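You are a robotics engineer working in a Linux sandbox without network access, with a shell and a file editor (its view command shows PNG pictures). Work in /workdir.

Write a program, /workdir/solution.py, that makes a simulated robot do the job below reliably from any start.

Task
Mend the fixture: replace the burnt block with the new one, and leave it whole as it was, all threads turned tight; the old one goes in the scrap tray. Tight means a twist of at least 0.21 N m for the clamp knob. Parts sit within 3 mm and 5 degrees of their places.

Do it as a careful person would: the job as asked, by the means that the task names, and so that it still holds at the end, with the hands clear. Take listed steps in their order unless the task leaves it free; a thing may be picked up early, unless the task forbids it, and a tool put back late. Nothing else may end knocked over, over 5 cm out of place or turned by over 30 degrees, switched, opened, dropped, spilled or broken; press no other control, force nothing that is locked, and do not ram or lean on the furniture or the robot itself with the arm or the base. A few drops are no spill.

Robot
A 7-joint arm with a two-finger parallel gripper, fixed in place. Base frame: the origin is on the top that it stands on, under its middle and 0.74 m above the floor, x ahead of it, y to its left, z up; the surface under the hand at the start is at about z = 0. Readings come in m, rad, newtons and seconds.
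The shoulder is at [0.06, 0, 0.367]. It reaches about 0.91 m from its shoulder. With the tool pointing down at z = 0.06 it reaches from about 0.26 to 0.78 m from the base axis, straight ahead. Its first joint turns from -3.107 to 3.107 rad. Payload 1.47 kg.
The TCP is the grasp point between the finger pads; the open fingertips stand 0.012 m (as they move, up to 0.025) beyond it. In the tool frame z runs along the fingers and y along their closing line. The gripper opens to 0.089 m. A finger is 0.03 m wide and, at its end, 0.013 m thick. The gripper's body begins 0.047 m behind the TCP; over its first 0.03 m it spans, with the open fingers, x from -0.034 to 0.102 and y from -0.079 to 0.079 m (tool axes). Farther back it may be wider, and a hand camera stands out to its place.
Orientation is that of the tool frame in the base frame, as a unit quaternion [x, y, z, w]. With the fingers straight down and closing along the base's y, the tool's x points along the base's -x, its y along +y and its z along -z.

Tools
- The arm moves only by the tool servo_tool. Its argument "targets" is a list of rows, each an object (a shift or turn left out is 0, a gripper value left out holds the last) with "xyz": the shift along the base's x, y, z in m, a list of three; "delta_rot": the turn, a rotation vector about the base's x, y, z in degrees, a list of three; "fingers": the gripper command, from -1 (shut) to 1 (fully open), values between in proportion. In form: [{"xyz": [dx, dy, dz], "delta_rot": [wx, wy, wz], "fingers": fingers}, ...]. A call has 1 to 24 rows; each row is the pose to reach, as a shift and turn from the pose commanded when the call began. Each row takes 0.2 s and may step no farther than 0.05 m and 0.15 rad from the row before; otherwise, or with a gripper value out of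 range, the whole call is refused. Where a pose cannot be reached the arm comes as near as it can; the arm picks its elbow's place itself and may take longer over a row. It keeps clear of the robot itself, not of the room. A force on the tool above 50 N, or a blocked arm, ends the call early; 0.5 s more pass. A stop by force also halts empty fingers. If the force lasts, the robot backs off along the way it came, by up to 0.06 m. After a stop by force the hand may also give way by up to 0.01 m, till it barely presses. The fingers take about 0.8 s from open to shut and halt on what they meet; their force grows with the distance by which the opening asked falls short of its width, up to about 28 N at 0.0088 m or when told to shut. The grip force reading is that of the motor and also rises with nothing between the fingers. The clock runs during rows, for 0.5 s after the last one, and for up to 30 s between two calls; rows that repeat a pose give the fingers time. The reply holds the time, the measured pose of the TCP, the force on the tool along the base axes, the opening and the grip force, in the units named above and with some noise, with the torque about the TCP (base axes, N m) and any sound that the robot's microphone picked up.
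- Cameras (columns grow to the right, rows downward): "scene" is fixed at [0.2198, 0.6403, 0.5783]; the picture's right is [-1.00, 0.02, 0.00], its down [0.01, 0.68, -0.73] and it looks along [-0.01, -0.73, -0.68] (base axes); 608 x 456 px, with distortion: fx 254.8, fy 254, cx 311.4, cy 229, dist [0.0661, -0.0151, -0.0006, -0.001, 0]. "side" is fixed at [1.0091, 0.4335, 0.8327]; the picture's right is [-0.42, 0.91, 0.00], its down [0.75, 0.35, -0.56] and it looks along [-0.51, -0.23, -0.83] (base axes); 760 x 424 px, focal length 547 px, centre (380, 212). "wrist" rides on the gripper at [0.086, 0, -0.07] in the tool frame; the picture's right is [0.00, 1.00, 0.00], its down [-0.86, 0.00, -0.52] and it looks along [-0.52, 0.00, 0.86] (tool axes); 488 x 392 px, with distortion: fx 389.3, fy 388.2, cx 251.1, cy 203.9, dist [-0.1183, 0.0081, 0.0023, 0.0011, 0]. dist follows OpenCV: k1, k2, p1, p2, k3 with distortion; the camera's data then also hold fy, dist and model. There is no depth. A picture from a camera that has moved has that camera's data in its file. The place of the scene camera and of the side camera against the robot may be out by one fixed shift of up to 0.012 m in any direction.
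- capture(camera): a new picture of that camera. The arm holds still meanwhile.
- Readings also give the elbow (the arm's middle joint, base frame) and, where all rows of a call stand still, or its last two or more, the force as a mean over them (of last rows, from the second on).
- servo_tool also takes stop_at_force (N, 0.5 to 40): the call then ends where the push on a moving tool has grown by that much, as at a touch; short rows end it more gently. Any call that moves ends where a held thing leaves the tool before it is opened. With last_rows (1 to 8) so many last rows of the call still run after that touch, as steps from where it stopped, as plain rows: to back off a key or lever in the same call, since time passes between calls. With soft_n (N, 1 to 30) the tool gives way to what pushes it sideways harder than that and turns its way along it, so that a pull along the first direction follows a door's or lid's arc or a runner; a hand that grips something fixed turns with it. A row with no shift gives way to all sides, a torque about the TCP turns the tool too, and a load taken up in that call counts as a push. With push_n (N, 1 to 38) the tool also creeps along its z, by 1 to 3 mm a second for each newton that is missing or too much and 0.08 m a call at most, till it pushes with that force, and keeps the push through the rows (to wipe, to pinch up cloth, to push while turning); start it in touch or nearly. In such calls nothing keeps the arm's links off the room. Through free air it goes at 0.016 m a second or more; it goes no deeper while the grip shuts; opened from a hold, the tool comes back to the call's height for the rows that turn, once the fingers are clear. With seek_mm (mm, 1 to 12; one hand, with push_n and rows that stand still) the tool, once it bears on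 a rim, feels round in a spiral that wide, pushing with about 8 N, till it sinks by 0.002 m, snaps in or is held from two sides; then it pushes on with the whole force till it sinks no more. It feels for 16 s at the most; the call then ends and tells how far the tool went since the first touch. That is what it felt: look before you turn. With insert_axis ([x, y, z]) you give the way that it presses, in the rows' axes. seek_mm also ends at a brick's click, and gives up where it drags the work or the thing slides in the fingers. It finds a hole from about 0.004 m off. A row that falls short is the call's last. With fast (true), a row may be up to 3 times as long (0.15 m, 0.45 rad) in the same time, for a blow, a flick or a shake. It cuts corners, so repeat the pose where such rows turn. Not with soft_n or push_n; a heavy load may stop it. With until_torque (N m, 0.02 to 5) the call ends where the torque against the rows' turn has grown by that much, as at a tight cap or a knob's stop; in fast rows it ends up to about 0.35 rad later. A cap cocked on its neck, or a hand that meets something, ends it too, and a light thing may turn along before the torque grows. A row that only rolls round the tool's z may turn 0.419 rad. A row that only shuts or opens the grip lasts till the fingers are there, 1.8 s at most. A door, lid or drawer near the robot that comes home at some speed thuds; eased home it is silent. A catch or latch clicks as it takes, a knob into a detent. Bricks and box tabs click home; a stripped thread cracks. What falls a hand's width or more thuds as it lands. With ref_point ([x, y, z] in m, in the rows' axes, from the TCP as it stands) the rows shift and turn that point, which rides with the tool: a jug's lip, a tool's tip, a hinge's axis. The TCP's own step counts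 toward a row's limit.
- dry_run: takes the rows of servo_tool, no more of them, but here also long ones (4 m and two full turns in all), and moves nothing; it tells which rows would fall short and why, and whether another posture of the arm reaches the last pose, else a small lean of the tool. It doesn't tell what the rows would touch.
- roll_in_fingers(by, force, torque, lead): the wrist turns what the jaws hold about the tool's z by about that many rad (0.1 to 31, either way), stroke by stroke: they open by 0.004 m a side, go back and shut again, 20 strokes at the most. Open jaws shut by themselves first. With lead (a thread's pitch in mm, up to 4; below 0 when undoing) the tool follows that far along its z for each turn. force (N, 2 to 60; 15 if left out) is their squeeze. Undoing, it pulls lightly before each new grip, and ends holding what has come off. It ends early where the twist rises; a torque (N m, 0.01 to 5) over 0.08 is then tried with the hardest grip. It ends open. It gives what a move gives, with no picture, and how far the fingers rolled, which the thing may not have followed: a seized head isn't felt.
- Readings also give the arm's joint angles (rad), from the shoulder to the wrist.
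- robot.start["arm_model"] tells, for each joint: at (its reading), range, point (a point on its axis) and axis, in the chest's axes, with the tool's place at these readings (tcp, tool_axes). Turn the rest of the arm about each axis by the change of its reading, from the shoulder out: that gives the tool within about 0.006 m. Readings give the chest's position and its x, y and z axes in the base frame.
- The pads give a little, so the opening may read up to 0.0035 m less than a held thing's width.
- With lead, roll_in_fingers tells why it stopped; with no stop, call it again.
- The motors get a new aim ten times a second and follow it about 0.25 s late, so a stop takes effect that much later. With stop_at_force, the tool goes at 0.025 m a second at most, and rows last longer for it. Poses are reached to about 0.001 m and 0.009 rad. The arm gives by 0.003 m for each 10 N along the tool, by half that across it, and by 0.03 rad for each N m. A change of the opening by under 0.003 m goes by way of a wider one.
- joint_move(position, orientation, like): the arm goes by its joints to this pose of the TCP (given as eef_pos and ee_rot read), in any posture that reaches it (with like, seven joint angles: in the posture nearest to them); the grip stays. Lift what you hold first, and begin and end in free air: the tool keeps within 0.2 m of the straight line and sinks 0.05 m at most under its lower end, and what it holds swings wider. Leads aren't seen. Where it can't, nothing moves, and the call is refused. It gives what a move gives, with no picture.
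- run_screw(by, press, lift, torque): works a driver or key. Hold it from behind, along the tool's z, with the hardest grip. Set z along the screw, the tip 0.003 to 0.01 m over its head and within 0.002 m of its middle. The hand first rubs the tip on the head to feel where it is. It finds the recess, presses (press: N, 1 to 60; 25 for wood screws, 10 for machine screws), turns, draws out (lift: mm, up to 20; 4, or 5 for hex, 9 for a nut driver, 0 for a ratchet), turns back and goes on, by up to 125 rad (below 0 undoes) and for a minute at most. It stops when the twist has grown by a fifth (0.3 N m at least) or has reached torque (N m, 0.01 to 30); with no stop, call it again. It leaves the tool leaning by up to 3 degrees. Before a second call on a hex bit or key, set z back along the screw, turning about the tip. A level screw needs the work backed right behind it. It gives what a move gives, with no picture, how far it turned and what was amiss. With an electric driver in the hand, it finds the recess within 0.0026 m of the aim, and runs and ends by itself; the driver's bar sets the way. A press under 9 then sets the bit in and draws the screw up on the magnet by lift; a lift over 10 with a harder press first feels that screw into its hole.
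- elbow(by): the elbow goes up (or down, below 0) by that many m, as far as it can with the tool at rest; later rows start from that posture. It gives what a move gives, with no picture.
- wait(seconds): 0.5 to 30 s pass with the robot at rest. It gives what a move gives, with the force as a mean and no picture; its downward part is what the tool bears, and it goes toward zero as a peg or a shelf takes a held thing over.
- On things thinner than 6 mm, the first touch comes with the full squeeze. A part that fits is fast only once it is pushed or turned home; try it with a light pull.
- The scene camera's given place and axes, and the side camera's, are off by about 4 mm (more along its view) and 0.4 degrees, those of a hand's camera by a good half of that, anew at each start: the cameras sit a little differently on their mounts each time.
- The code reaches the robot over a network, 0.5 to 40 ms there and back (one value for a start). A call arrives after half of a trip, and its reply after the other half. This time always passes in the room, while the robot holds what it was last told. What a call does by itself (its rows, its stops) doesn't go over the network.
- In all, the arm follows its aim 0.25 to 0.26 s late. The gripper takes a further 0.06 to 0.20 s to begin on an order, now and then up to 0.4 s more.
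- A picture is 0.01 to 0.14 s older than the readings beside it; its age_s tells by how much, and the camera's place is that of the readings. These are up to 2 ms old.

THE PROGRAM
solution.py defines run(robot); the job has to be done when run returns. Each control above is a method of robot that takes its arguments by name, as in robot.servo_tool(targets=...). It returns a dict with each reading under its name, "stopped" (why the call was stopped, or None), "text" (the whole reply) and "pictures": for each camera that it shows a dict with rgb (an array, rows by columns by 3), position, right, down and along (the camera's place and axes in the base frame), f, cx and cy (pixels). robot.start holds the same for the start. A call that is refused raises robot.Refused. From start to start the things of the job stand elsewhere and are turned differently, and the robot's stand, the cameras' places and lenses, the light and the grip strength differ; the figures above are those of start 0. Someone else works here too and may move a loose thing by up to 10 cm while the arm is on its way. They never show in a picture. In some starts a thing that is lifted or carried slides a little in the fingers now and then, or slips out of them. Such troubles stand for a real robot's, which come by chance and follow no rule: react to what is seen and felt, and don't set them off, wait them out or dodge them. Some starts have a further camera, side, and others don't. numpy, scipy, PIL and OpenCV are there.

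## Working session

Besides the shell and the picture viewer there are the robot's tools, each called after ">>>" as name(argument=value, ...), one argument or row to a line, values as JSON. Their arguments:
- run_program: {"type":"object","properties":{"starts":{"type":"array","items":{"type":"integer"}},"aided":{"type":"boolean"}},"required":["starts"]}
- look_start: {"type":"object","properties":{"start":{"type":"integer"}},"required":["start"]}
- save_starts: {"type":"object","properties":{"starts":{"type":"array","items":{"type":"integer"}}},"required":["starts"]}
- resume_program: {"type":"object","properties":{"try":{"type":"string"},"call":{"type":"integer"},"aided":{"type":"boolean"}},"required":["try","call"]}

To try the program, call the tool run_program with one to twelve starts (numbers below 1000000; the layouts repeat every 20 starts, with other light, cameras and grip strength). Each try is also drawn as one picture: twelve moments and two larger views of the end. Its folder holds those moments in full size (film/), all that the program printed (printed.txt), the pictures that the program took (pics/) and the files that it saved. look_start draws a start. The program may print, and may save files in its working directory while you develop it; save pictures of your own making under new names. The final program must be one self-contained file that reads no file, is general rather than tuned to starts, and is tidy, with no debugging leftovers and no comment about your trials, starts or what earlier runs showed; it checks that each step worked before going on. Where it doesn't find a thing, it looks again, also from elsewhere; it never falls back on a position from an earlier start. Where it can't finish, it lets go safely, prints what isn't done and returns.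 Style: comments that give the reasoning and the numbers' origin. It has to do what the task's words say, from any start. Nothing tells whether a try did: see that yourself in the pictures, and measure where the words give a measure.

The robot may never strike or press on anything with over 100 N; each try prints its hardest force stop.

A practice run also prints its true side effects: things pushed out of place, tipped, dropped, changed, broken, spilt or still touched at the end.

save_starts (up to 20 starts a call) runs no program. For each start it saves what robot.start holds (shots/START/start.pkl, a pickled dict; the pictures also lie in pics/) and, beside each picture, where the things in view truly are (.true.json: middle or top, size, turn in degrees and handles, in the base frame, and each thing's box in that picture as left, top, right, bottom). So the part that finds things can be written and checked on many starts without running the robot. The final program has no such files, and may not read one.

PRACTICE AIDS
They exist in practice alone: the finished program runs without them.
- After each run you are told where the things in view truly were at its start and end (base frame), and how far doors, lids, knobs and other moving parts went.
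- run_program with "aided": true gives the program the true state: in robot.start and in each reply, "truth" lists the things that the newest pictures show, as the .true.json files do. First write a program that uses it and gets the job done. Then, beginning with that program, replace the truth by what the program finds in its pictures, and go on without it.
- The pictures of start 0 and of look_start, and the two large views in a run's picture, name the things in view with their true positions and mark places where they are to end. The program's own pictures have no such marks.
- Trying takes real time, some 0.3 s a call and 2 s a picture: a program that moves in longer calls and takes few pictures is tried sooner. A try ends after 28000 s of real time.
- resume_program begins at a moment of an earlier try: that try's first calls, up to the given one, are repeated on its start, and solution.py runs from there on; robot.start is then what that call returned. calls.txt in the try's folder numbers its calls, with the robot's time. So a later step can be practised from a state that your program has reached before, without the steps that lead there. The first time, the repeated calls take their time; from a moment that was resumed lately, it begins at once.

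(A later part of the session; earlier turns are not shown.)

View /tmp/a.png

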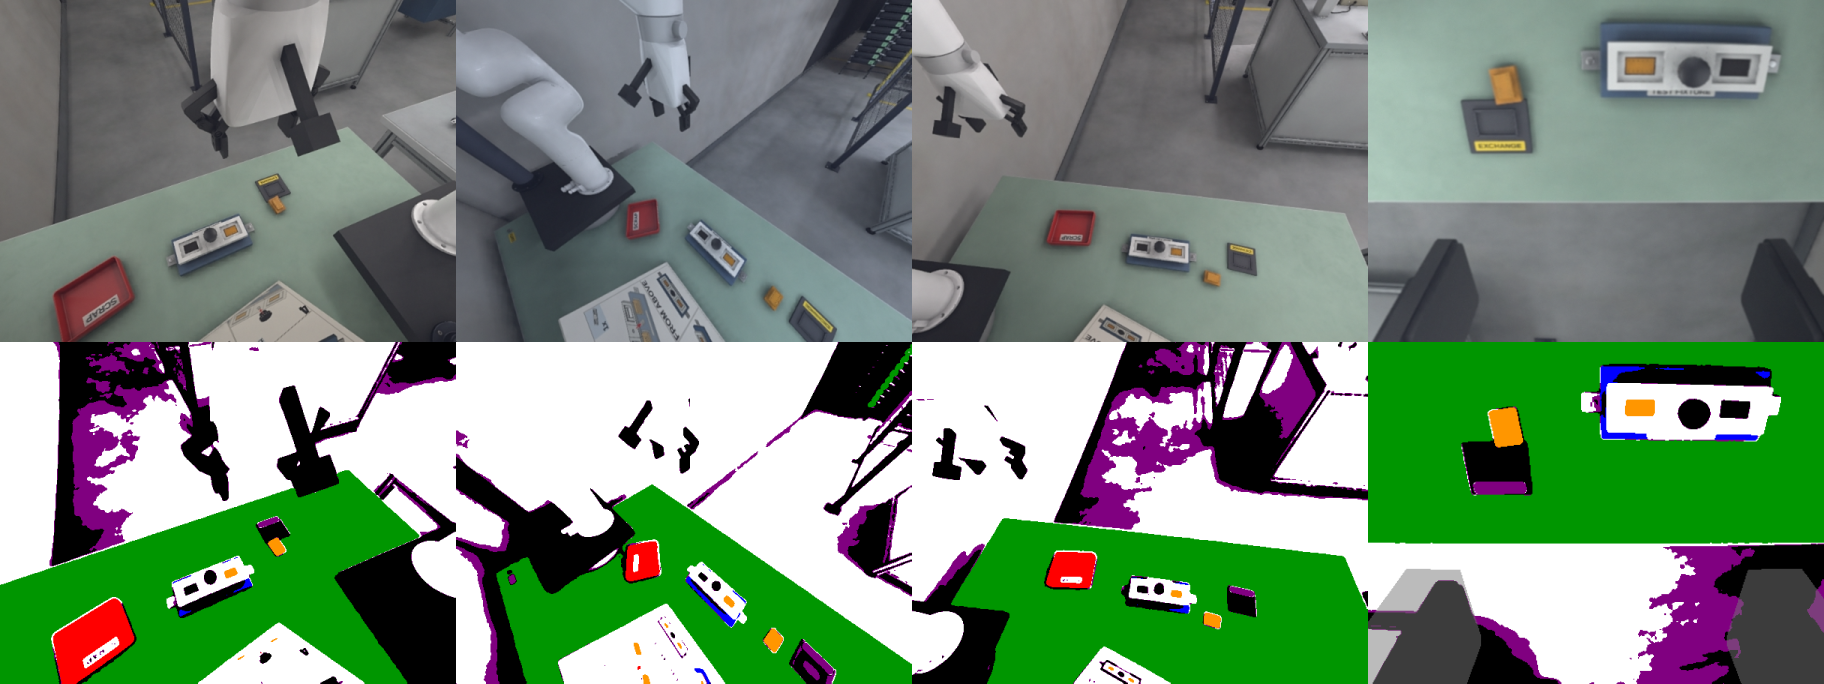

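```bash
cd /workdir; ls dev runs; cat dev/p1_vision.py
```

```text
dev:
arm.py
col.py
core0.py
exlib.py
geo.py
leaf.py
mont.py
p1_vision.py
pp.sh
st.py
t1.py
v.py
vm.py

runs:
002_start0
003_start0
004_start0
005_start0
006_start0
007_start0
008_start0
"""Mend the test fixture: swap its burnt block for the new one.

The order is the leaflet's, first backwards and then forwards: knob off, guide
plate off, burnt block into the scrap tray, new block in, plate on, knob tight.

Things are found by colour, then measured by fitting their edges to pictures of
the hand camera, which is first calibrated on the bolted-down fixture. Whatever
is loose is looked at again just before it is gripped, measured again in the
fingers before it is fitted, and checked after it is let go.

Units are metres and radians. A pose is a 4 x 4 matrix; a thing's own frame
lies in the middle of its foot, with x along its length and z up.
"""
import itertools

import cv2
import numpy as np
from numpy.linalg import inv, norm
from scipy.spatial import ConvexHull, cKDTree
from scipy.spatial.transform import Rotation

MM = 1e-3
DEG = np.pi / 180
UP = np.array([0.0, 0.0, 1.0])


# ---------------------------------------------------------------- poses

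def pose(xyz=(0, 0, 0), turn=(0, 0, 0)):
    """The pose of a shift and a rotation vector."""
    T = np.eye(4)
    T[:3, :3] = cv2.Rodrigues(np.array(turn, float))[0]
    T[:3, 3] = xyz
    return T


def level(x, y, yaw, z=0.0):
    return pose((x, y, z), (0, 0, yaw))


def pointing_down(xyz, yaw):
    """A tool pose with the fingers down; the camera looks along the heading yaw."""
    return pose(xyz, (0, 0, yaw)) @ pose(turn=(0, np.pi, 0))


def apply(T, points):
    return np.asarray(points) @ T[:3, :3].T + T[:3, 3]


def raised(T, by):
    return pose((0, 0, by)) @ T


def nudged(T, step, about=(0, 0, 0)):
    """T shifted and turned along the base axes, about a point of its own frame."""
    centre = apply(T, about)
    return pose(centre + step[:3], step[3:6]) @ pose(-centre) @ T


def turn_between(A, B):
    return Rotation.from_matrix(B[:3, :3] @ A[:3, :3].T).as_rotvec()


def heading(T):
    return np.arctan2(T[1, 0], T[0, 0])


def tilt(T):
    return np.arccos(np.clip(T[2, 2], -1, 1))


def wrapped(angle, period=2 * np.pi):
    return (angle + period / 2) % period - period / 2


def unit(v):
    return v / np.maximum(norm(v, axis=-1, keepdims=True), 1e-12)


def grid(*axes):
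    return np.array(list(itertools.product(*axes)), float)


# ---------------------------------------------------------------- shapes

class Solid:
    """A convex body, given by its corners in millimetres."""

    def __init__(self, corners):
        self.corners = np.array(corners, float) * MM
        self.planes = np.unique(ConvexHull(self.corners).equations.round(7), axis=0)

    def distance(self, points):
        """A lower bound on the distance of points from it; negative inside."""
        return (points @ self.planes[:, :3].T + self.planes[:, 3]).max(-1)

    def blocks(self, points, eye, behind=False):
        """Which points it hides from the eye (with behind: or is the backdrop of)."""
        height = points @ self.planes[:, :3].T + self.planes[:, 3] + 0.1 * MM
        rate = unit(eye - points) @ self.planes[:, :3].T
        rate[np.abs(rate) < 1e-9] = 1e-9
        cut = -height / rate
        enter = np.where(rate < 0, cut, -np.inf).max(1)
        leave = np.where(rate > 0, cut, np.inf).min(1)
        return leave > (enter if behind else np.maximum(enter, 0))


def box(length, width, z0, z1, x=0, y=0):
    return Solid(grid((x - length / 2, x + length / 2), (y - width / 2, y + width / 2), (z0, z1)))


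def circle(diameter, z, sides=24):
    angle = np.arange(sides) * 2 * np.pi / sides
    return np.c_[diameter / 2 * np.cos(angle), diameter / 2 * np.sin(angle), np.full(sides, z)]


def turned(*rings):
    """A body of revolution from (diameter, height) pairs."""
    return Solid(np.vstack([circle(d, z) for d, z in rings]))


def rectangle(length, width, z, x=0):
    return np.array([(x + i * length / 2, j * width / 2, z) for i, j in ((-1, -1), (1, -1), (1, 1), (-1, 1))])


def along_loop(corners, spacing):
    """Evenly spaced points on a closed polygon, and its direction at each."""
    sides = np.roll(corners, -1, 0) - corners
    ends = np.cumsum(norm(sides, axis=1))
    at = np.arange(spacing / 2, ends[-1], spacing)
    k = np.searchsorted(ends, at)
    way = unit(sides)[k]
    return corners[k] + sides[k] - way * (ends[k] - at)[:, None], way


class Shape:
    """A thing as convex solids, plus the creases (closed loops, mm) that show on it."""

    def __init__(self, colour, solids, creases=(), is_round=False):
        self.colour, self.solids, self.is_round = colour, solids, is_round
        self.creases = [np.array(loop) * MM for loop in creases]
        self.corners = np.vstack([s.corners for s in solids])
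        self.middle = (self.corners.min(0) + self.corners.max(0)) / 2
        self.size = np.ptp(self.corners, axis=0)

    def lowest(self, T):
        return apply(T, self.corners)[:, 2].min()

    def edges(self, view, T):
        """Points of the edges that the view should show, and the edges' directions."""
        to_camera = inv(view.pose) @ T
        eye = inv(to_camera)[:3, 3]
        spacing = 3 * norm(eye - self.middle) / view.focal[0]       # about every third pixel
        points, ways = [], []
        for solid in self.solids:
            q = apply(to_camera, solid.corners)
            rim = cv2.convexHull((q[:, :2] / np.maximum(q[:, 2:], 1e-3)).astype('f'), returnPoints=False)
            p, w = along_loop(solid.corners[rim.ravel()], spacing)
            keep = np.ones(len(p), bool)
            for other in self.solids:
                if other is not solid:      # the round knob is black on black against itself
                    keep &= ~other.blocks(p, eye, behind=self.is_round)
            points.append(p[keep])
            ways.append(w[keep])
        outline = cKDTree(view.pixels(apply(T, np.vstack(points))))
        for loop in self.creases:
            p, w = along_loop(loop, spacing)
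            keep = outline.query(view.pixels(apply(T, p)))[0] > 4   # closer edges blur into one
            for solid in self.solids:
                if solid.distance(loop).max() > -0.5 * MM:          # a recess is not hidden by its host
                    keep &= ~solid.blocks(p, eye)
            points.append(p[keep])
            ways.append(w[keep])
        points, ways = np.vstack(points), np.vstack(ways)
        keep = view.shows(apply(T, points))
        return points[keep], ways[keep]


# The parts' sizes (mm) were measured in pictures of the hand camera.
POCKET_X = 52           # both pockets, from the stud
POCKET_FLOOR = 16       # the top of the base
RIM_TOP = 21
PLATE_SEAT = 30         # the plate lies on the blocks' shoulders and the stud's collar
KNOB_SEAT = 42
STUD_TOP = 54
THREAD_START = 49.5     # height of the knob's foot when it rests on the first turn
PITCH = 1.25            # an M8 stud
TRAY_FLOOR = 4
FLAT_CLUTTER = 10       # the exchange stand, 9 mm, is the only thing not modelled

BASE = box(188, 88, 0, POCKET_FLOOR)
BLOCK = Shape('orange', [box(44, 30, 0, 14), box(30, 18, 14, 20)],
              [rectangle(44, 30, 14), rectangle(30, 18, 20)])
PLATE = Shape('white', [box(174, 54, 0, 12)],
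              [rectangle(174, 54, 12), circle(9.8, 12)]
              + [rectangle(33, 21, 7, x) for x in (-POCKET_X, POCKET_X)])
KNOB = Shape('black', [turned((18, 0), (18, 12)), turned((30, 12), (31, 26), (22, 29), (6, 30))], is_round=True)
TRAY = Shape('red', [box(130, 110, 0, 28)])
FIXTURE = Shape('blue', [BASE, box(174, 54, PLATE_SEAT, KNOB_SEAT)],
                [rectangle(174, 54, KNOB_SEAT)]
                + [rectangle(33, 21, PLATE_SEAT + 7, x) for x in (-POCKET_X, POCKET_X)])
# The leaflet is a board that leans back by 30 degrees over its foot; its front faces -y.
LEAFLET = Shape('white', [Solid([(x, y, z) for x in (-210, 210) for y, z in ((-97, 0), (-93, 0), (54, 265), (58, 263))]),
                          box(420, 193, 0, 3)])


def fingertip(opening):
    """How far the fingertips stand beyond the TCP (felt on the bench at six openings)."""
    return np.interp(opening, np.array([0, 18, 31, 53, 71, 89]) * MM,
                     np.array([24.3, 25.2, 24.9, 22.9, 18.6, 12.4]) * MM)


def finger_solids(opening):
    """Each finger's pad and, behind it, its wider links, in the tool frame."""
    tip, half = fingertip(opening) / MM, opening / 2 / MM
    return [solid for side in (-1, 1) for solid in (
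        box(32, 14, tip - 60, tip, y=side * (half + 7)),
        box(36, 30, tip - 65, tip - 28, y=side * (half + 19)))]


# ---------------------------------------------------------------- pictures

def camera_pose(picture):
    T = np.eye(4)
    T[:3, :3] = Rotation.from_matrix(np.array([picture[k] for k in ('right', 'down', 'along')]).T).as_matrix()
    T[:3, 3] = picture['position']
    return T


def colour_masks(rgb):
    """Sort the pixels by colour, with the green bench mat as white balance and grey card."""
    smooth = cv2.GaussianBlur(rgb.astype('f'), (0, 0), 1.0) + 4
    ratios = np.log(smooth[..., 1:2] / smooth[..., ::2])            # log G/R and log G/B
    greenish = (ratios.mean(2) > 0.05) & (ratios[..., 0] > 0.03) & (np.abs(ratios[..., 1] - 0.07) < 0.13)
    mat_ratios, mat_light = np.array([0.14, 0.07]), 140.0           # the mat in neutral light
    if greenish.mean() > 0.02:
        mat_ratios = np.median(ratios[greenish], axis=0)
        mat_light = np.median(smooth[..., 1][greenish])
    a, b = np.moveaxis(ratios - mat_ratios, 2, 0)                   # the mat is at 0, grey at (-0.13, -0.07)
    light = smooth.max(2) / mat_light
    mat = (a + b > -0.9 * mat_ratios.mean()) & (a > -0.09) & (np.abs(b) < 0.12) & (light > 0.3)
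    blue = (b < -0.17) & (a > -0.06) & (light > 0.3)
    red, green, blue_part = np.exp(-a - 0.14), 1.0, np.exp(-b - 0.07)
    hue = (red - green) / np.maximum(red - blue_part, 1e-3)         # yellow 0.1, orange 0.45, red 1
    vivid = red - np.minimum(blue_part, green) > 0.25 * red
    return {'mat': mat, 'blue': blue,
            'orange': vivid & (hue > 0.27) & (hue < 0.72),
            'red': vivid & (hue > 0.8) & (red > 1.3),
            'white': ~mat & ~blue & ~vivid & (light > 0.72),
            'black': ~mat & ~vivid & (light < 0.66)}


class View:
    """A picture with its camera. For the hand camera also the tool's pose and the fingers."""

    def __init__(self, picture, mount=None, correction=None, opening=0.0):
        self.rgb = np.asarray(picture['rgb'])[..., :3]
        self.height, self.width = self.rgb.shape[:2]
        self.focal = np.array([picture['f'], picture.get('fy', picture['f'])], float)
        self.centre = np.array([picture['cx'], picture['cy']], float)
        self.lens = np.array(picture.get('dist', np.zeros(5)), float)
        self.given = self.pose = camera_pose(picture)
        self.masks = colour_masks(self.rgb)
        self.fingers, self.tool = [], None
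        self.open = np.ones((self.height, self.width), bool)        # where no finger is in the way
        if mount is not None:
            self.pose = self.given @ correction
            self.tool = self.given @ inv(mount)
            self.fingers = finger_solids(opening)
            self.open = ~self.silhouette(self.fingers, self.tool, grow=5)

    def lens_pixels(self, q):
        """Pixels of points in the camera's frame (OpenCV's lens model)."""
        x, y = np.moveaxis(q[..., :2] / np.maximum(q[..., 2:], 1e-3), -1, 0)
        k1, k2, p1, p2, k3 = self.lens
        # The polynomial folds back far outside the picture, so it is held at the corners' radius.
        r2 = np.minimum(x * x + y * y, 1.3 * np.sum((self.centre / self.focal) ** 2))
        gain = 1 + r2 * (k1 + r2 * (k2 + r2 * k3))
        bent = np.stack([x * gain + 2 * p1 * x * y + p2 * (r2 + 2 * x * x),
                         y * gain + 2 * p2 * x * y + p1 * (r2 + 2 * y * y)], -1)
        return np.clip(bent * self.focal + self.centre, -4000, 4000)

    def pixels(self, points):
        return self.lens_pixels(apply(inv(self.pose), points))

    def point_at(self, pixel, z):
        """Where a pixel's ray meets the height z; None if it doesn't."""
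        matrix = np.array([[self.focal[0], 0, self.centre[0]], [0, self.focal[1], self.centre[1]], [0, 0, 1]])
        flat = cv2.undistortPoints(np.array([[pixel]], float), matrix, self.lens).ravel()
        ray = self.pose[:3, :3] @ np.r_[flat, 1]
        return self.pose[:3, 3] + ray * (z - self.pose[2, 3]) / ray[2] if ray[2] < -0.1 else None

    def inside(self, uv, border):
        return (uv >= border).all(-1) & (uv <= (self.width - 1 - border, self.height - 1 - border)).all(-1)

    def shows(self, points):
        """Which points are in the picture and not behind a finger."""
        seen = self.inside(self.pixels(points), 5)
        if self.fingers:
            back = inv(self.tool)
            for finger in self.fingers:
                seen &= ~finger.blocks(apply(back, points), apply(back, self.pose[:3, 3]))
        return seen

    def sample(self, colour, points):
        """For each point: whether it is in view, and whether it has that colour there."""
        uv = self.pixels(points)
        u, v = np.moveaxis(np.clip(uv.round().astype(int), 0, (self.width - 1, self.height - 1)), -1, 0)
        seen = self.inside(uv, 1) & self.open[v, u]
        return seen, seen & self.masks[colour][v, u]

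    def silhouette(self, solids, T, grow=0):
        canvas = np.zeros((self.height, self.width), np.uint8)
        to_camera = inv(self.pose) @ T
        for solid in solids:
            uv = self.lens_pixels(apply(to_camera, solid.corners))
            cv2.fillConvexPoly(canvas, cv2.convexHull((uv * 8).astype(np.int32)), 1, shift=3)
        if grow:
            canvas = cv2.dilate(canvas, np.ones((2 * grow + 1,) * 2, np.uint8))
        return canvas.view(bool)

    def find_edges(self, uv, normal, reach):
        """The offset (px) and strength of the best colour step within reach, across each edge point."""
        steps = np.arange(-reach - 1.5, reach + 1.51, 0.5)
        image, profile = self.rgb.astype('f'), 0
        for aside in (-1.5, 0, 1.5):            # averaged along the edge against the grain
            at = (uv + aside * normal[:, ::-1] * (1, -1))[:, None] + steps[:, None] * normal[:, None]
            profile = profile + cv2.remap(image, at.astype('f'), None, cv2.INTER_CUBIC,
                                          borderMode=cv2.BORDER_REPLICATE) / 3
        slope = norm(profile[:, 2:] - profile[:, :-2], axis=2)
        before, here, after, steps = slope[:, :-2], slope[:, 1:-1], slope[:, 2:], steps[2:-2]
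        peaks = here * ((here > before) & (here >= after))
        best = np.arange(len(uv)), (peaks * np.exp(-0.5 * (steps / reach) ** 2)).argmax(1)
        vertex = 0.25 * (before - after) / np.minimum(before - 2 * here + after, -1e-6)
        return steps[best[1]] + np.clip(vertex[best], -0.25, 0.25), peaks[best]


# ---------------------------------------------------------------- fitting

EDGE_CONTRAST = 6       # grey levels a pixel; the mat's own grain stays below this


def edge_matches(shape, view, T, reach):
    """Model edge points, the picture's edges next to them, their normals, and how many were sought."""
    points, ways = shape.edges(view, T)
    if not len(points):
        return points, np.zeros((0, 2)), np.zeros((0, 2)), 0
    uv = view.pixels(apply(T, points))
    normal = unit(view.pixels(apply(T, points + 0.1 * MM * ways)) - uv)[:, ::-1] * (1, -1)
    offset, strength = view.find_edges(uv, normal, reach)
    found = strength > EDGE_CONTRAST
    return points[found], (uv + offset[:, None] * normal)[found], normal[found], len(points)


def agreement(shape, views, T):
    """The share of the shape's edges that lie on an edge of the picture, in the worst view."""
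    shares = []
    for view in views:
        points, uv, _, sought = edge_matches(shape, view, T, 3)
        shares.append(np.sum(norm(view.pixels(apply(T, points)) - uv, axis=1) < 1.2) / max(sought, 20))
    return min(shares)


def fit_edges(shape, views, model, spread, reaches=(7, 5, 3, 2, 2)):
    """Robust Gauss-Newton on edge distances. model(x) sets the cameras and returns the
    thing's pose; spread is how far each entry of x may be expected to stray from 0."""
    spread = np.array(spread, float)
    x = np.zeros(len(spread))

    def misses(x):
        T = model(x * spread)
        return np.concatenate([((view.pixels(apply(T, p)) - uv) * n).sum(1)
                               for view, (p, uv, n, _) in zip(views, matches)])

    for reach in reaches:
        T = model(x * spread)
        matches = [edge_matches(shape, view, T, reach) for view in views]
        if sum(len(m[0]) for m in matches) < 12:
            break
        miss = misses(x)
        slope = np.stack([(misses(x + 1e-3 * e) - miss) / 1e-3 for e in np.eye(len(x))], 1)
        step = np.zeros(len(x))
        for _ in range(6):
            # Neighbouring points err together, so each counts as good to 2 px only.
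            weighted = slope.T / (1 + ((miss + slope @ step) / (0.3 * reach)) ** 2) / 2 ** 2
            step = -np.linalg.solve(weighted @ slope + np.eye(len(x)), weighted @ miss + x)
        x = x + step
    return model(x * spread)


LYING_FLAT = (20 * MM, 20 * MM, 0.05 * MM, 0.03 * DEG, 0.03 * DEG, 20 * DEG)
ANY_WAY = (20 * MM,) * 3 + (20 * DEG,) * 3


def fit_pose(shape, views, T, spread, **options):
    return fit_edges(shape, views, lambda x: nudged(T, x, shape.middle), spread, **options)


def climb(score, T, steps, about=(0, 0, 0), halvings=3):
    """Pattern search for the pose of highest score; steps are rows of shift and turn."""
    best = score(T)
    for halving in range(halvings):
        for _ in range(12):
            start = best
            for step, sign in itertools.product(steps, (1, -1)):
                trial = nudged(T, sign * step / 2 ** halving, about)
                value = score(trial)
                if value > best:
                    best, T = value, trial
            if best == start:
                break
    return best, T


def blobs(view, shape, ignore=None):
    """Patches of the shape's colour and about its size: (filled mask, its middle in space)."""
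    mask = view.masks[shape.colour] & view.open
    if ignore is not None:
        mask = mask & ~ignore
    mask = cv2.morphologyEx(mask.astype(np.uint8), cv2.MORPH_OPEN, np.ones((2, 2), np.uint8))
    # Scorch marks, labels and the plate cut a thing's colour into pieces; join those within about 15 mm.
    gap = int(np.clip(15 * MM * view.focal[0] / view.pose[2, 3], 3, 25)) if shape in (BLOCK, FIXTURE) else 3
    joined = cv2.morphologyEx(mask, cv2.MORPH_CLOSE, cv2.getStructuringElement(cv2.MORPH_ELLIPSE, (gap | 1,) * 2))
    for contour in cv2.findContours(joined, cv2.RETR_EXTERNAL, cv2.CHAIN_APPROX_SIMPLE)[0]:
        hull = cv2.convexHull(contour)
        moments = cv2.moments(hull)
        if moments['m00'] < 20:
            continue
        point = view.point_at(np.array([moments['m10'], moments['m01']]) / moments['m00'], shape.middle[2])
        if point is None or norm(point[:2]) > 1.0:      # well out of the arm's reach
            continue
        depth = apply(inv(view.pose), point)[2]
        if 0.25 < moments['m00'] * (depth / view.focal[0]) ** 2 / (shape.size[0] * shape.size[1]) < 4:
            yield cv2.fillConvexPoly(np.zeros_like(mask), hull, 1).view(bool), point


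def fit_blob(shape, view, blob, point, rest=np.eye(4), any_height=False):
    """The pose, lying as in rest, whose silhouette best covers the blob; and their overlap (0 to 1)."""
    area = np.count_nonzero(blob & view.open)

    def overlap(T):
        drawn = view.silhouette(shape.solids, T) & view.open
        both = np.count_nonzero(drawn & blob)
        return both / max(np.count_nonzero(drawn) + area - both, 1)

    rest = raised(rest, -shape.lowest(rest))
    rest = pose(-apply(rest, shape.middle) * (1, 1, 0)) @ rest
    T = max((level(*point[:2], yaw) @ rest for yaw in np.arange(24) * 15 * DEG), key=overlap)
    stride = shape.size[0] / 15
    steps = [(stride, 0, 0, 0, 0, 0), (0, stride, 0, 0, 0, 0), (0, 0, 0, 0, 0, 8 * DEG)]
    if any_height:
        steps.append((*(10 * MM * unit(view.pose[:3, 3] - point)), 0, 0, 0))
    return climb(overlap, T, np.array(steps), shape.middle)


def sightings(shape, views, least_overlap, ignore=lambda view: None):
    """Rough poses of all that could be the shape standing on the mat, the likeliest first."""
    found = []
    ring = along_loop(rectangle(*(shape.size[:2] + 80 * MM), 0), 10 * MM)[0]
    for view in views:
        for blob, point in blobs(view, shape, ignore(view)):
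            overlap, T = fit_blob(shape, view, blob, point)
            seen, mat = view.sample('mat', apply(T, ring))      # drawings and other benches have no mat round them
            if overlap > least_overlap and mat.sum() > 0.25 * seen.sum():
                found.append((overlap + 0.3 * mat.mean(), T))
    return [T for _, T in sorted(found, key=lambda entry: -entry[0])]


def find_leaflet(views, fixture):
    """The leaflet's pose: no mat shows within its outline, and mat shows all round its foot."""
    board = np.array([(x, -95 + 0.575 * z, z) for x, z in grid(np.linspace(-195, 195, 9), (15, 70, 130, 190, 250))])
    within = np.vstack([board, grid(np.linspace(-195, 195, 9), (-82, 0, 82), (0,))]) * MM
    around = along_loop(rectangle(450, 223, 0), 25)[0] * MM

    def scores(x, y, yaw):
        def placed(p):
            c, s = np.cos(yaw)[:, None], np.sin(yaw)[:, None]
            return np.stack([x[:, None] + c * p[:, 0] - s * p[:, 1], y[:, None] + s * p[:, 0] + c * p[:, 1],
                             np.broadcast_to(p[:, 2], (len(x), len(p)))], -1)
        inner, outer = placed(within), placed(around)
        through = np.any([view.sample('mat', inner)[1] for view in views], axis=0)
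        beside = np.any([view.sample('mat', outer)[1] for view in views], axis=0)
        paper = np.any([view.sample('white', inner[:, :len(board)])[1] for view in views], axis=0)
        return beside.mean(1) - 2 * through.mean(1) + 0.3 * paper.mean(1)

    # It is there to be read at work, so it is near the fixture and turned its way.
    reach, bearing, askew = grid(np.arange(0.18, 0.5, 0.02), np.arange(0, 360, 4) * DEG, np.arange(-48, 49, 6) * DEG).T
    x, y = fixture[0, 3] + reach * np.cos(bearing), fixture[1, 3] + reach * np.sin(bearing)
    yaw = bearing - np.pi / 2 + askew
    rough = np.concatenate([scores(x[k], y[k], yaw[k]) for k in np.array_split(np.arange(len(x)), 20)])
    fine = []
    for k in np.argsort(-rough)[:20]:
        near = (x[k], y[k], yaw[k]) + grid(*[np.linspace(-1, 1, 7)] * 3) * (0.015, 0.015, 4 * DEG)
        values = scores(*near.T)
        best = near[values >= values.max() - 0.01].mean(0)
        outline = np.mean([agreement(LEAFLET, [view], fit_pose(LEAFLET, [view], level(*best), LYING_FLAT))
                           for view in views]) if k == rough.argmax() and False else 0
        fine.append((values.max() + outline, best))
    value, best = max(fine, key=lambda entry: entry[0])
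    return value, level(*best)
```

```bash
cd /workdir; cat dev/t1.py dev/vm.py dev/col.py dev/mont.py dev/pp.sh dev/v.py dev/exlib.py; cat dev/geo.py
```

```text
from p1_vision import *
import pickle,time,sys
from col import things
LEAF={}
for i in [k for k in range(40) if k!=22]:
    for t in things(i):
        if t['name']=='fixture leaflet': LEAF[i%20]=t
for i in [k for k in range(40) if k!=22]:
    s=pickle.load(open(f'../shots/{i}/start.pkl','rb')); th=things(i)+things(i%20)
    tool=np.eye(4); tool[:3,:3]=Rotation.from_quat(s['ee_rot']).as_matrix(); tool[:3,3]=s['eef_pos']
    mount=inv(tool)@camera_pose(s['pictures']['wrist'])
    V={c:View(p) if c!='wrist' else View(p,mount,np.eye(4),s['width']) for c,p in s['pictures'].items()}
    out=f'{i:2d}'; t0=time.time()
    for name,shape,lo in(('guide plate',FIXTURE,.5),('scrap tray',TRAY,.5),('block',BLOCK,.4)):
        tr=[t for t in th if t['name']==name and (name!='block' or t['centre'][2]<.02)]
        S=sightings(shape,[V['scene']],lo)
        if name=='guide plate': F=level(*tr[0]['centre'][:2],0)
        if not tr: out+=f' | {name[:5]} ? {len(S)}'; continue
        e=[(round(norm(T[:2,3]-tr[0]['centre'][:2])*1000),round(wrapped(heading(T)-tr[0]['yaw']*DEG,np.pi)/DEG)) for T in S]
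        out+=f' | {name[:5]} {e[:3]}'
    t1=time.time(); v,L=find_leaflet([V['scene'],V['wrist']],F); t=LEAF.get(i%20)
    out+=f' | leaf {v:.2f} '+(str((round(norm(L[:2,3]-t['centre'][:2])*1000),round(wrapped(heading(L)-t['yaw']*DEG)/DEG))) if t else '?')
    print(out,f'{t1-t0:.1f} {time.time()-t1:.1f}')
print(mount.round(4))
import numpy as np
COL={'mat':(0,150,0),'blue':(0,0,255),'orange':(255,150,0),'red':(255,0,0),'white':(255,255,255),'black':(0,0,0)}
def vis(v):
    im=np.full(v.rgb.shape,(128,0,128),np.uint8)
    for k,c in COL.items(): im[v.masks[k]]=c
    im[~v.open]=im[~v.open]//2+60
    return im
from core0 import *
import pickle,json,os
def things(i):
    th={}
    for c in('scene','wrist','side'):
        f=f'../shots/{i}/pics/000_{c}.true.json'
        if os.path.exists(f):
            for t in json.load(open(f))['things']: th[(t['name'],tuple(t.get('centre',t.get('top'))))]=t
    return list(th.values())
if __name__=='__main__':
  S={}
  for i in [k for k in range(40) if k!=22]:
    s=pickle.load(open(f'../shots/{i}/start.pkl','rb')); th=things(i)
    pl=[t for t in th if t['name']=='guide plate'][0]; F=pose(pl['centre'][:2]+[0],(0,0,np.radians(pl['yaw'])))
    if i>=20: print(i,list(s['pictures']),pl['centre'],[(t['centre'],t['tilt']) for t in th if t['name']=='block' and t['centre'][2]<.02],s['eef_pos'])
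    for c,d in s['pictures'].items():
        C=np.linalg.inv(campose(d))
        def col(P):
            q=app(C,np.array(P,float).reshape(-1,3)); u=pix(d,q).round().astype(int); H,W=d['rgb'].shape[:2]
            ok=(q[:,2]>.1)&(u[:,0]>0)&(u[:,0]<W)&(u[:,1]>0)&(u[:,1]<(H if c!='wrist' else 265))&(np.hypot(q[:,0],q[:,1])<1.5*q[:,2])
            return d['rgb'][u[ok,1],u[ok,0]].astype(float)
        def add(n,v):
            if len(v): S.setdefault(n,[]).append(np.median(v,0))
        add('mat',col(app(F,np.array([[x,y,0] for x in np.linspace(-.2,.2,9) for y in(-.1,-.08,.09)]))))
        add('floor',col(app(F,np.array([[x,y,0] for x in np.linspace(-.2,.2,9) for y in(-.4,-.45)]))))
        v=col(app(F,np.array([[x,y,.016] for x in np.linspace(-.09,.09,19) for y in np.linspace(-.045,.045,19)])))
        if len(v)>300:
            add('blue',v[np.argsort(v[:,2]/(v[:,1]+5))[-50:]]); add('white',v[np.argsort(v.min(1))[-50:]]); add('black',v[np.argsort(v.max(1))[:15]])
        for t in th:
            if t['name']=='scrap':
                v=col([np.array(t['top'])+[x,y,0] for x in(-.03,0,.03) for y in(-.03,0,.03)])
                if len(v)==9:add('red',v)
            if t['name']=='block' and t['centre'][2]<.02: add('orange',col([np.array(t['centre'])+[x,y,0] for x in(-.005,0,.005) for y in(-.005,0,.005)]))

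  for n,v in S.items():
    v=np.array(v)+1; f=np.c_[np.log(v[:,1]/v[:,0]),np.log(v[:,1]/v[:,2]),v.max(1)]
    print(n,len(v),'G/R',np.percentile(f[:,0],[0,3,50,97,100]).round(2),'G/B',np.percentile(f[:,1],[0,3,50,97,100]).round(2),'V',np.percentile(f[:,2],[0,3,50,97,100]).round())
import sys
from PIL import Image, ImageDraw
def mont(files,out='/tmp/a.png',cols=2,scale=2):
    ims=[Image.open(f).convert('RGB') for f in files]
    w=int(max(i.width for i in ims)*scale);h=int(max(i.height for i in ims)*scale)
    W=Image.new('RGB',(w*cols,h*((len(ims)+cols-1)//cols)))
    for k,(i,f) in enumerate(zip(ims,files)):
        i=i.resize((int(i.width*scale),int(i.height*scale)),Image.BICUBIC); ImageDraw.Draw(i).text((3,3),f[-34:],fill=(255,255,0)); W.paste(i,(k%cols*w,k//cols*h))
    W.save(out)
if __name__=='__main__': mont(sys.argv[3:],cols=int(sys.argv[1]),scale=float(sys.argv[2]))
sed -E 's/\| chest position.*1\.0\]\]//; s/\| joint angles: [^|]*//; s/\| elbow: [^|]*//' $1 | grep -v "^\[{'name': 'block'" | cut -c1-600
import json, numpy as np, cv2
from PIL import Image
def load(path):
    d=json.load(open(path[:-4]+'.json')); d['rgb']=np.array(Image.open(path).convert('RGB'))
    return d
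def proj(d,P):
    R=np.array([d['right'],d['down'],d['along']]); q=(P-np.array(d['position']))@R.T
    x=q[...,0]/q[...,2];y=q[...,1]/q[...,2]
    k1,k2,p1,p2,k3=d.get('dist',[0]*5); r=x*x+y*y; f=1+k1*r+k2*r*r+k3*r**3
    return np.stack([d['f']*(x*f+2*p1*x*y+p2*(r+2*x*x))+d['cx'],d.get('fy',d['f'])*(y*f+p1*(r+2*y*y)+2*p2*x*y)+d['cy']],-1)
def top(d,c,hx,hy,z,res=0.00015,grid=0.01):
    X,Y=np.meshgrid(np.arange(-hx,hx,res),np.arange(hy,-hy,-res))
    uv=proj(d,np.stack([X+c[0],Y+c[1],X*0+z],-1)).astype('f')
    im=cv2.remap(d['rgb'],uv[...,0],uv[...,1],cv2.INTER_CUBIC)
    for g in np.arange(-30,31)*grid:
        if abs(g)<hx: x=int((g+hx)/res); im[::4,x]=(255,0,0); cv2.putText(im,f'{g*1000:.0f}',(x,10),0,0.35,(255,255,0))
        if abs(g)<hy: y=int((hy-g)/res); im[y,::4]=(255,0,0); cv2.putText(im,f'{g*1000:.0f}',(0,y),0,0.35,(255,255,0))
    return im
import numpy as np, pickle, time
from scipy.spatial.transform import Rotation as Rot
def down(yaw):
    return Rot.from_euler('z',yaw,degrees=True)*Rot.from_quat([0,1,0,0])
class A:
    def __init__(s,robot):
        s.robot=robot; s.r=robot.start; s.g=1.0; s.n=0
    @property
    def p(s): return np.array(s.r['eef_pos'])
    @property
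    def R(s): return Rot.from_quat(s.r['ee_rot'])
    def call(s,name,v=True,**k):
        r=getattr(s.robot,name)(**k)
        if 'eef_pos' in r: s.r=r
        if v: print('>>',name,{a:b for a,b in k.items() if a!='targets'},list(r.get('pictures',{})),'\n   ',r['text'].replace('\n',' | '))
        return r
    def go(s,p,yaw=None,step=0.04,v=False,**k):
        R=s.R if yaw is None else (down(yaw) if np.isscalar(yaw) else yaw)
        d=np.array(p)-s.p; w=(R*s.R.inv()).as_rotvec()
        n=int(max(1,np.ceil(np.linalg.norm(d)/step),np.ceil(np.linalg.norm(w)/0.14)))
        for i0 in range(0,n,24):
            rows=[{'xyz':(d*(i+1-i0)/n).tolist(),'delta_rot':np.degrees(w*(i+1-i0)/n).tolist(),'fingers':s.g} for i in range(i0,min(n,i0+24))]
            r=s.call('servo_tool',v=v,targets=rows,**k)
            if r['stopped']: print('STOP',r['stopped']); break
        print('go',np.round(p,4),'err',np.round((s.p-p)*1000,1),np.round(np.degrees((s.R*R.inv()).as_rotvec()),2),s.r['force'],s.r['width'],s.r['clock'])
        return r
    def grip(s,g,v=True):
        s.g=g; return s.call('servo_tool',v=v,targets=[{'fingers':g}])
    def cap(s,name,cam='wrist'):
        r=s.call('capture',v=False,camera=cam)
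        pickle.dump(r,open(f'{name}.pkl','wb'))
        return r
from core0 import *
G=dict(bl=188,bw=88,bz=16,rl=54,rw=40,rz=20,rli=46,rwi=32,sz=30,tl=32,tw=18,tz=36,cd=16,cz=30,sd=8,stz=54,cl=50,cw=36,wl=33.5,ww=19.5,wz=36,hd=9.5,ll=80,lw=11,ly=35,kd=31,kz=69,ksd=17,kz0=54)
def model(g,state):
    E=[rect(0,g['bl'],g['bw'],g['bz'],30),rect(0,g['bl'],g['bw'],0,30)]; B=[box(0,g['bl'],g['bw'],0,g['bz'])]
    p,t=rect(0,g['ll'],g['lw'],g['bz']+.2); p[:,1]-=g['ly']/1000;E.append((p,t))
    if state=='open':
        for c in(-52,52):
            E+=[rect(c,g['rl'],g['rw'],g['rz']),rect(c,g['rli'],g['rwi'],g['rz']),rect(c,44,30,g['sz']),rect(c,g['tl'],g['tw'],g['tz'])]
            B+=frame(c,g['rl'],g['rw'],g['rli'],g['rwi'],16,g['rz'])+[box(c,44,30,16,g['sz']),box(c,g['tl'],g['tw'],16,g['tz'])]
        E+=[circ(0,g['cd'],g['cz']),circ(0,g['sd'],g['stz'])];B+=[box(0,13,13,16,29.8),box(0,7,7,16,g['stz']-.2)]
    else:
        E+=[rect(0,174,54,42,30),rect(0,174,54,30,30)]; B+=[box(0,34,54,30,42)]
        for c in(-52,52):
            E+=[rect(c,g['cl'],g['cw'],42),rect(c,g['wl'],g['ww'],g['wz'])]
            B+=frame(c,70,54,g['cl'],g['cw'],30,42)+frame(c,70,54,g['wl'],g['ww'],30,g['wz'])
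        if state=='full': B+=[box(0,33,33,54,72),box(0,18,18,42,60)]
        else: E+=[circ(0,g['sd'],g['stz']),circ(0,g['hd'],42)];B+=[box(0,7,7,16,g['stz']-.2)]
    return np.vstack([e[0] for e in E]),np.vstack([e[1] for e in E]),B
V=[(f'../runs/002_start0/pics/{n:03d}_wrist.png','full') for n in(3,5,8,10)]+[(f'../runs/003_start0/pics/{n:03d}_wrist.png',s) for n,s in((50,'nok'),(53,'nok'),(56,'nok'),(70,'open'),(72,'open'),(93,'open'),(95,'open'),(97,'open'))]
V=[(load(p),s) for p,s in V]
F=pose((0.52,0.15,0),(0,0,np.pi)); keys=[k for k in G if k not in('kd','kz','ksd','kz0')]
x=np.r_[0,0,0,0,0,0,0,0,0,[G[k] for k in keys]].astype(float); x[0]=1.5; x0=x.copy(); x0[0]=0
def Tco(d,x): return np.linalg.inv(campose(d)@pose(x[:3]/1000,np.radians(x[3:6])))@F@pose((x[6]/1000,x[7]/1000,0),(0,0,np.radians(x[8])))
for it,r in enumerate((6,5,4,3,3,3,2,2,1.5,1.5)):
    g=dict(zip(keys,x[9:])); M=[]
    for d,s in V:
        P,T,B=model(g,s); C=Tco(d,x); eye=np.linalg.inv(C)[:3,3]; q=app(C,P); uv=pix(d,q); t=pix(d,app(C,P+T*1e-4))-uv; t/=np.linalg.norm(t,axis=1)[:,None]; n=np.c_[t[:,1],-t[:,0]]
        off,st=search(d,uv,n,r); dark=cv2.dilate((d['rgb'].max(2)<70).astype('u1'),np.ones((7,7))); dark[:245]=0
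        ok=~hidden(P,eye,B)&(uv[:,0]>6)&(uv[:,0]<482)&(uv[:,1]>6)&(uv[:,1]<386)&(st>10)&(q[:,2]>.02)
        ok[ok]&=dark[uv[ok,1].astype(int),uv[ok,0].astype(int)]==0
        M.append((ok,(uv+off[:,None]*n)[ok],n[ok]))
    def res(x,split=False):
        g=dict(zip(keys,x[9:])); mm={s:model(g,s)[0] for s in('full','nok','open')}
        R=[((pix(d,app(Tco(d,x),mm[s][ok]))-q)*n).sum(1) for (d,s),(ok,q,n) in zip(V,M)]
        return R if split else np.r_[np.concatenate(R),(x-x0)[9:]*(20 if it<3 else .3)]
    x=least_squares(res,x,loss='soft_l1',f_scale=.4).x
print(np.round(x[:9],2),{k:round(float(v),2) for k,v in zip(keys,x[9:])})
print([(len(r),round(float(np.median(abs(r))),2)) for r in res(x,1)])
ims=[]
for k in(3,6,8,9):
    d,s=V[k]; im=cv2.resize(d['rgb'],None,fx=1.7,fy=1.7,interpolation=cv2.INTER_CUBIC); P,T,B=model(dict(zip(keys,x[9:])),s)
    for u in pix(d,app(Tco(d,x),P[M[k][0]])): cv2.circle(im,tuple(int(a) for a in np.round((u+.5)*1.7-.5)),1,(255,0,0),-1)
    ims.append(im)
Image.fromarray(np.vstack([np.hstack(ims[:2]),np.hstack(ims[2:])])).save('/tmp/a.png')
```

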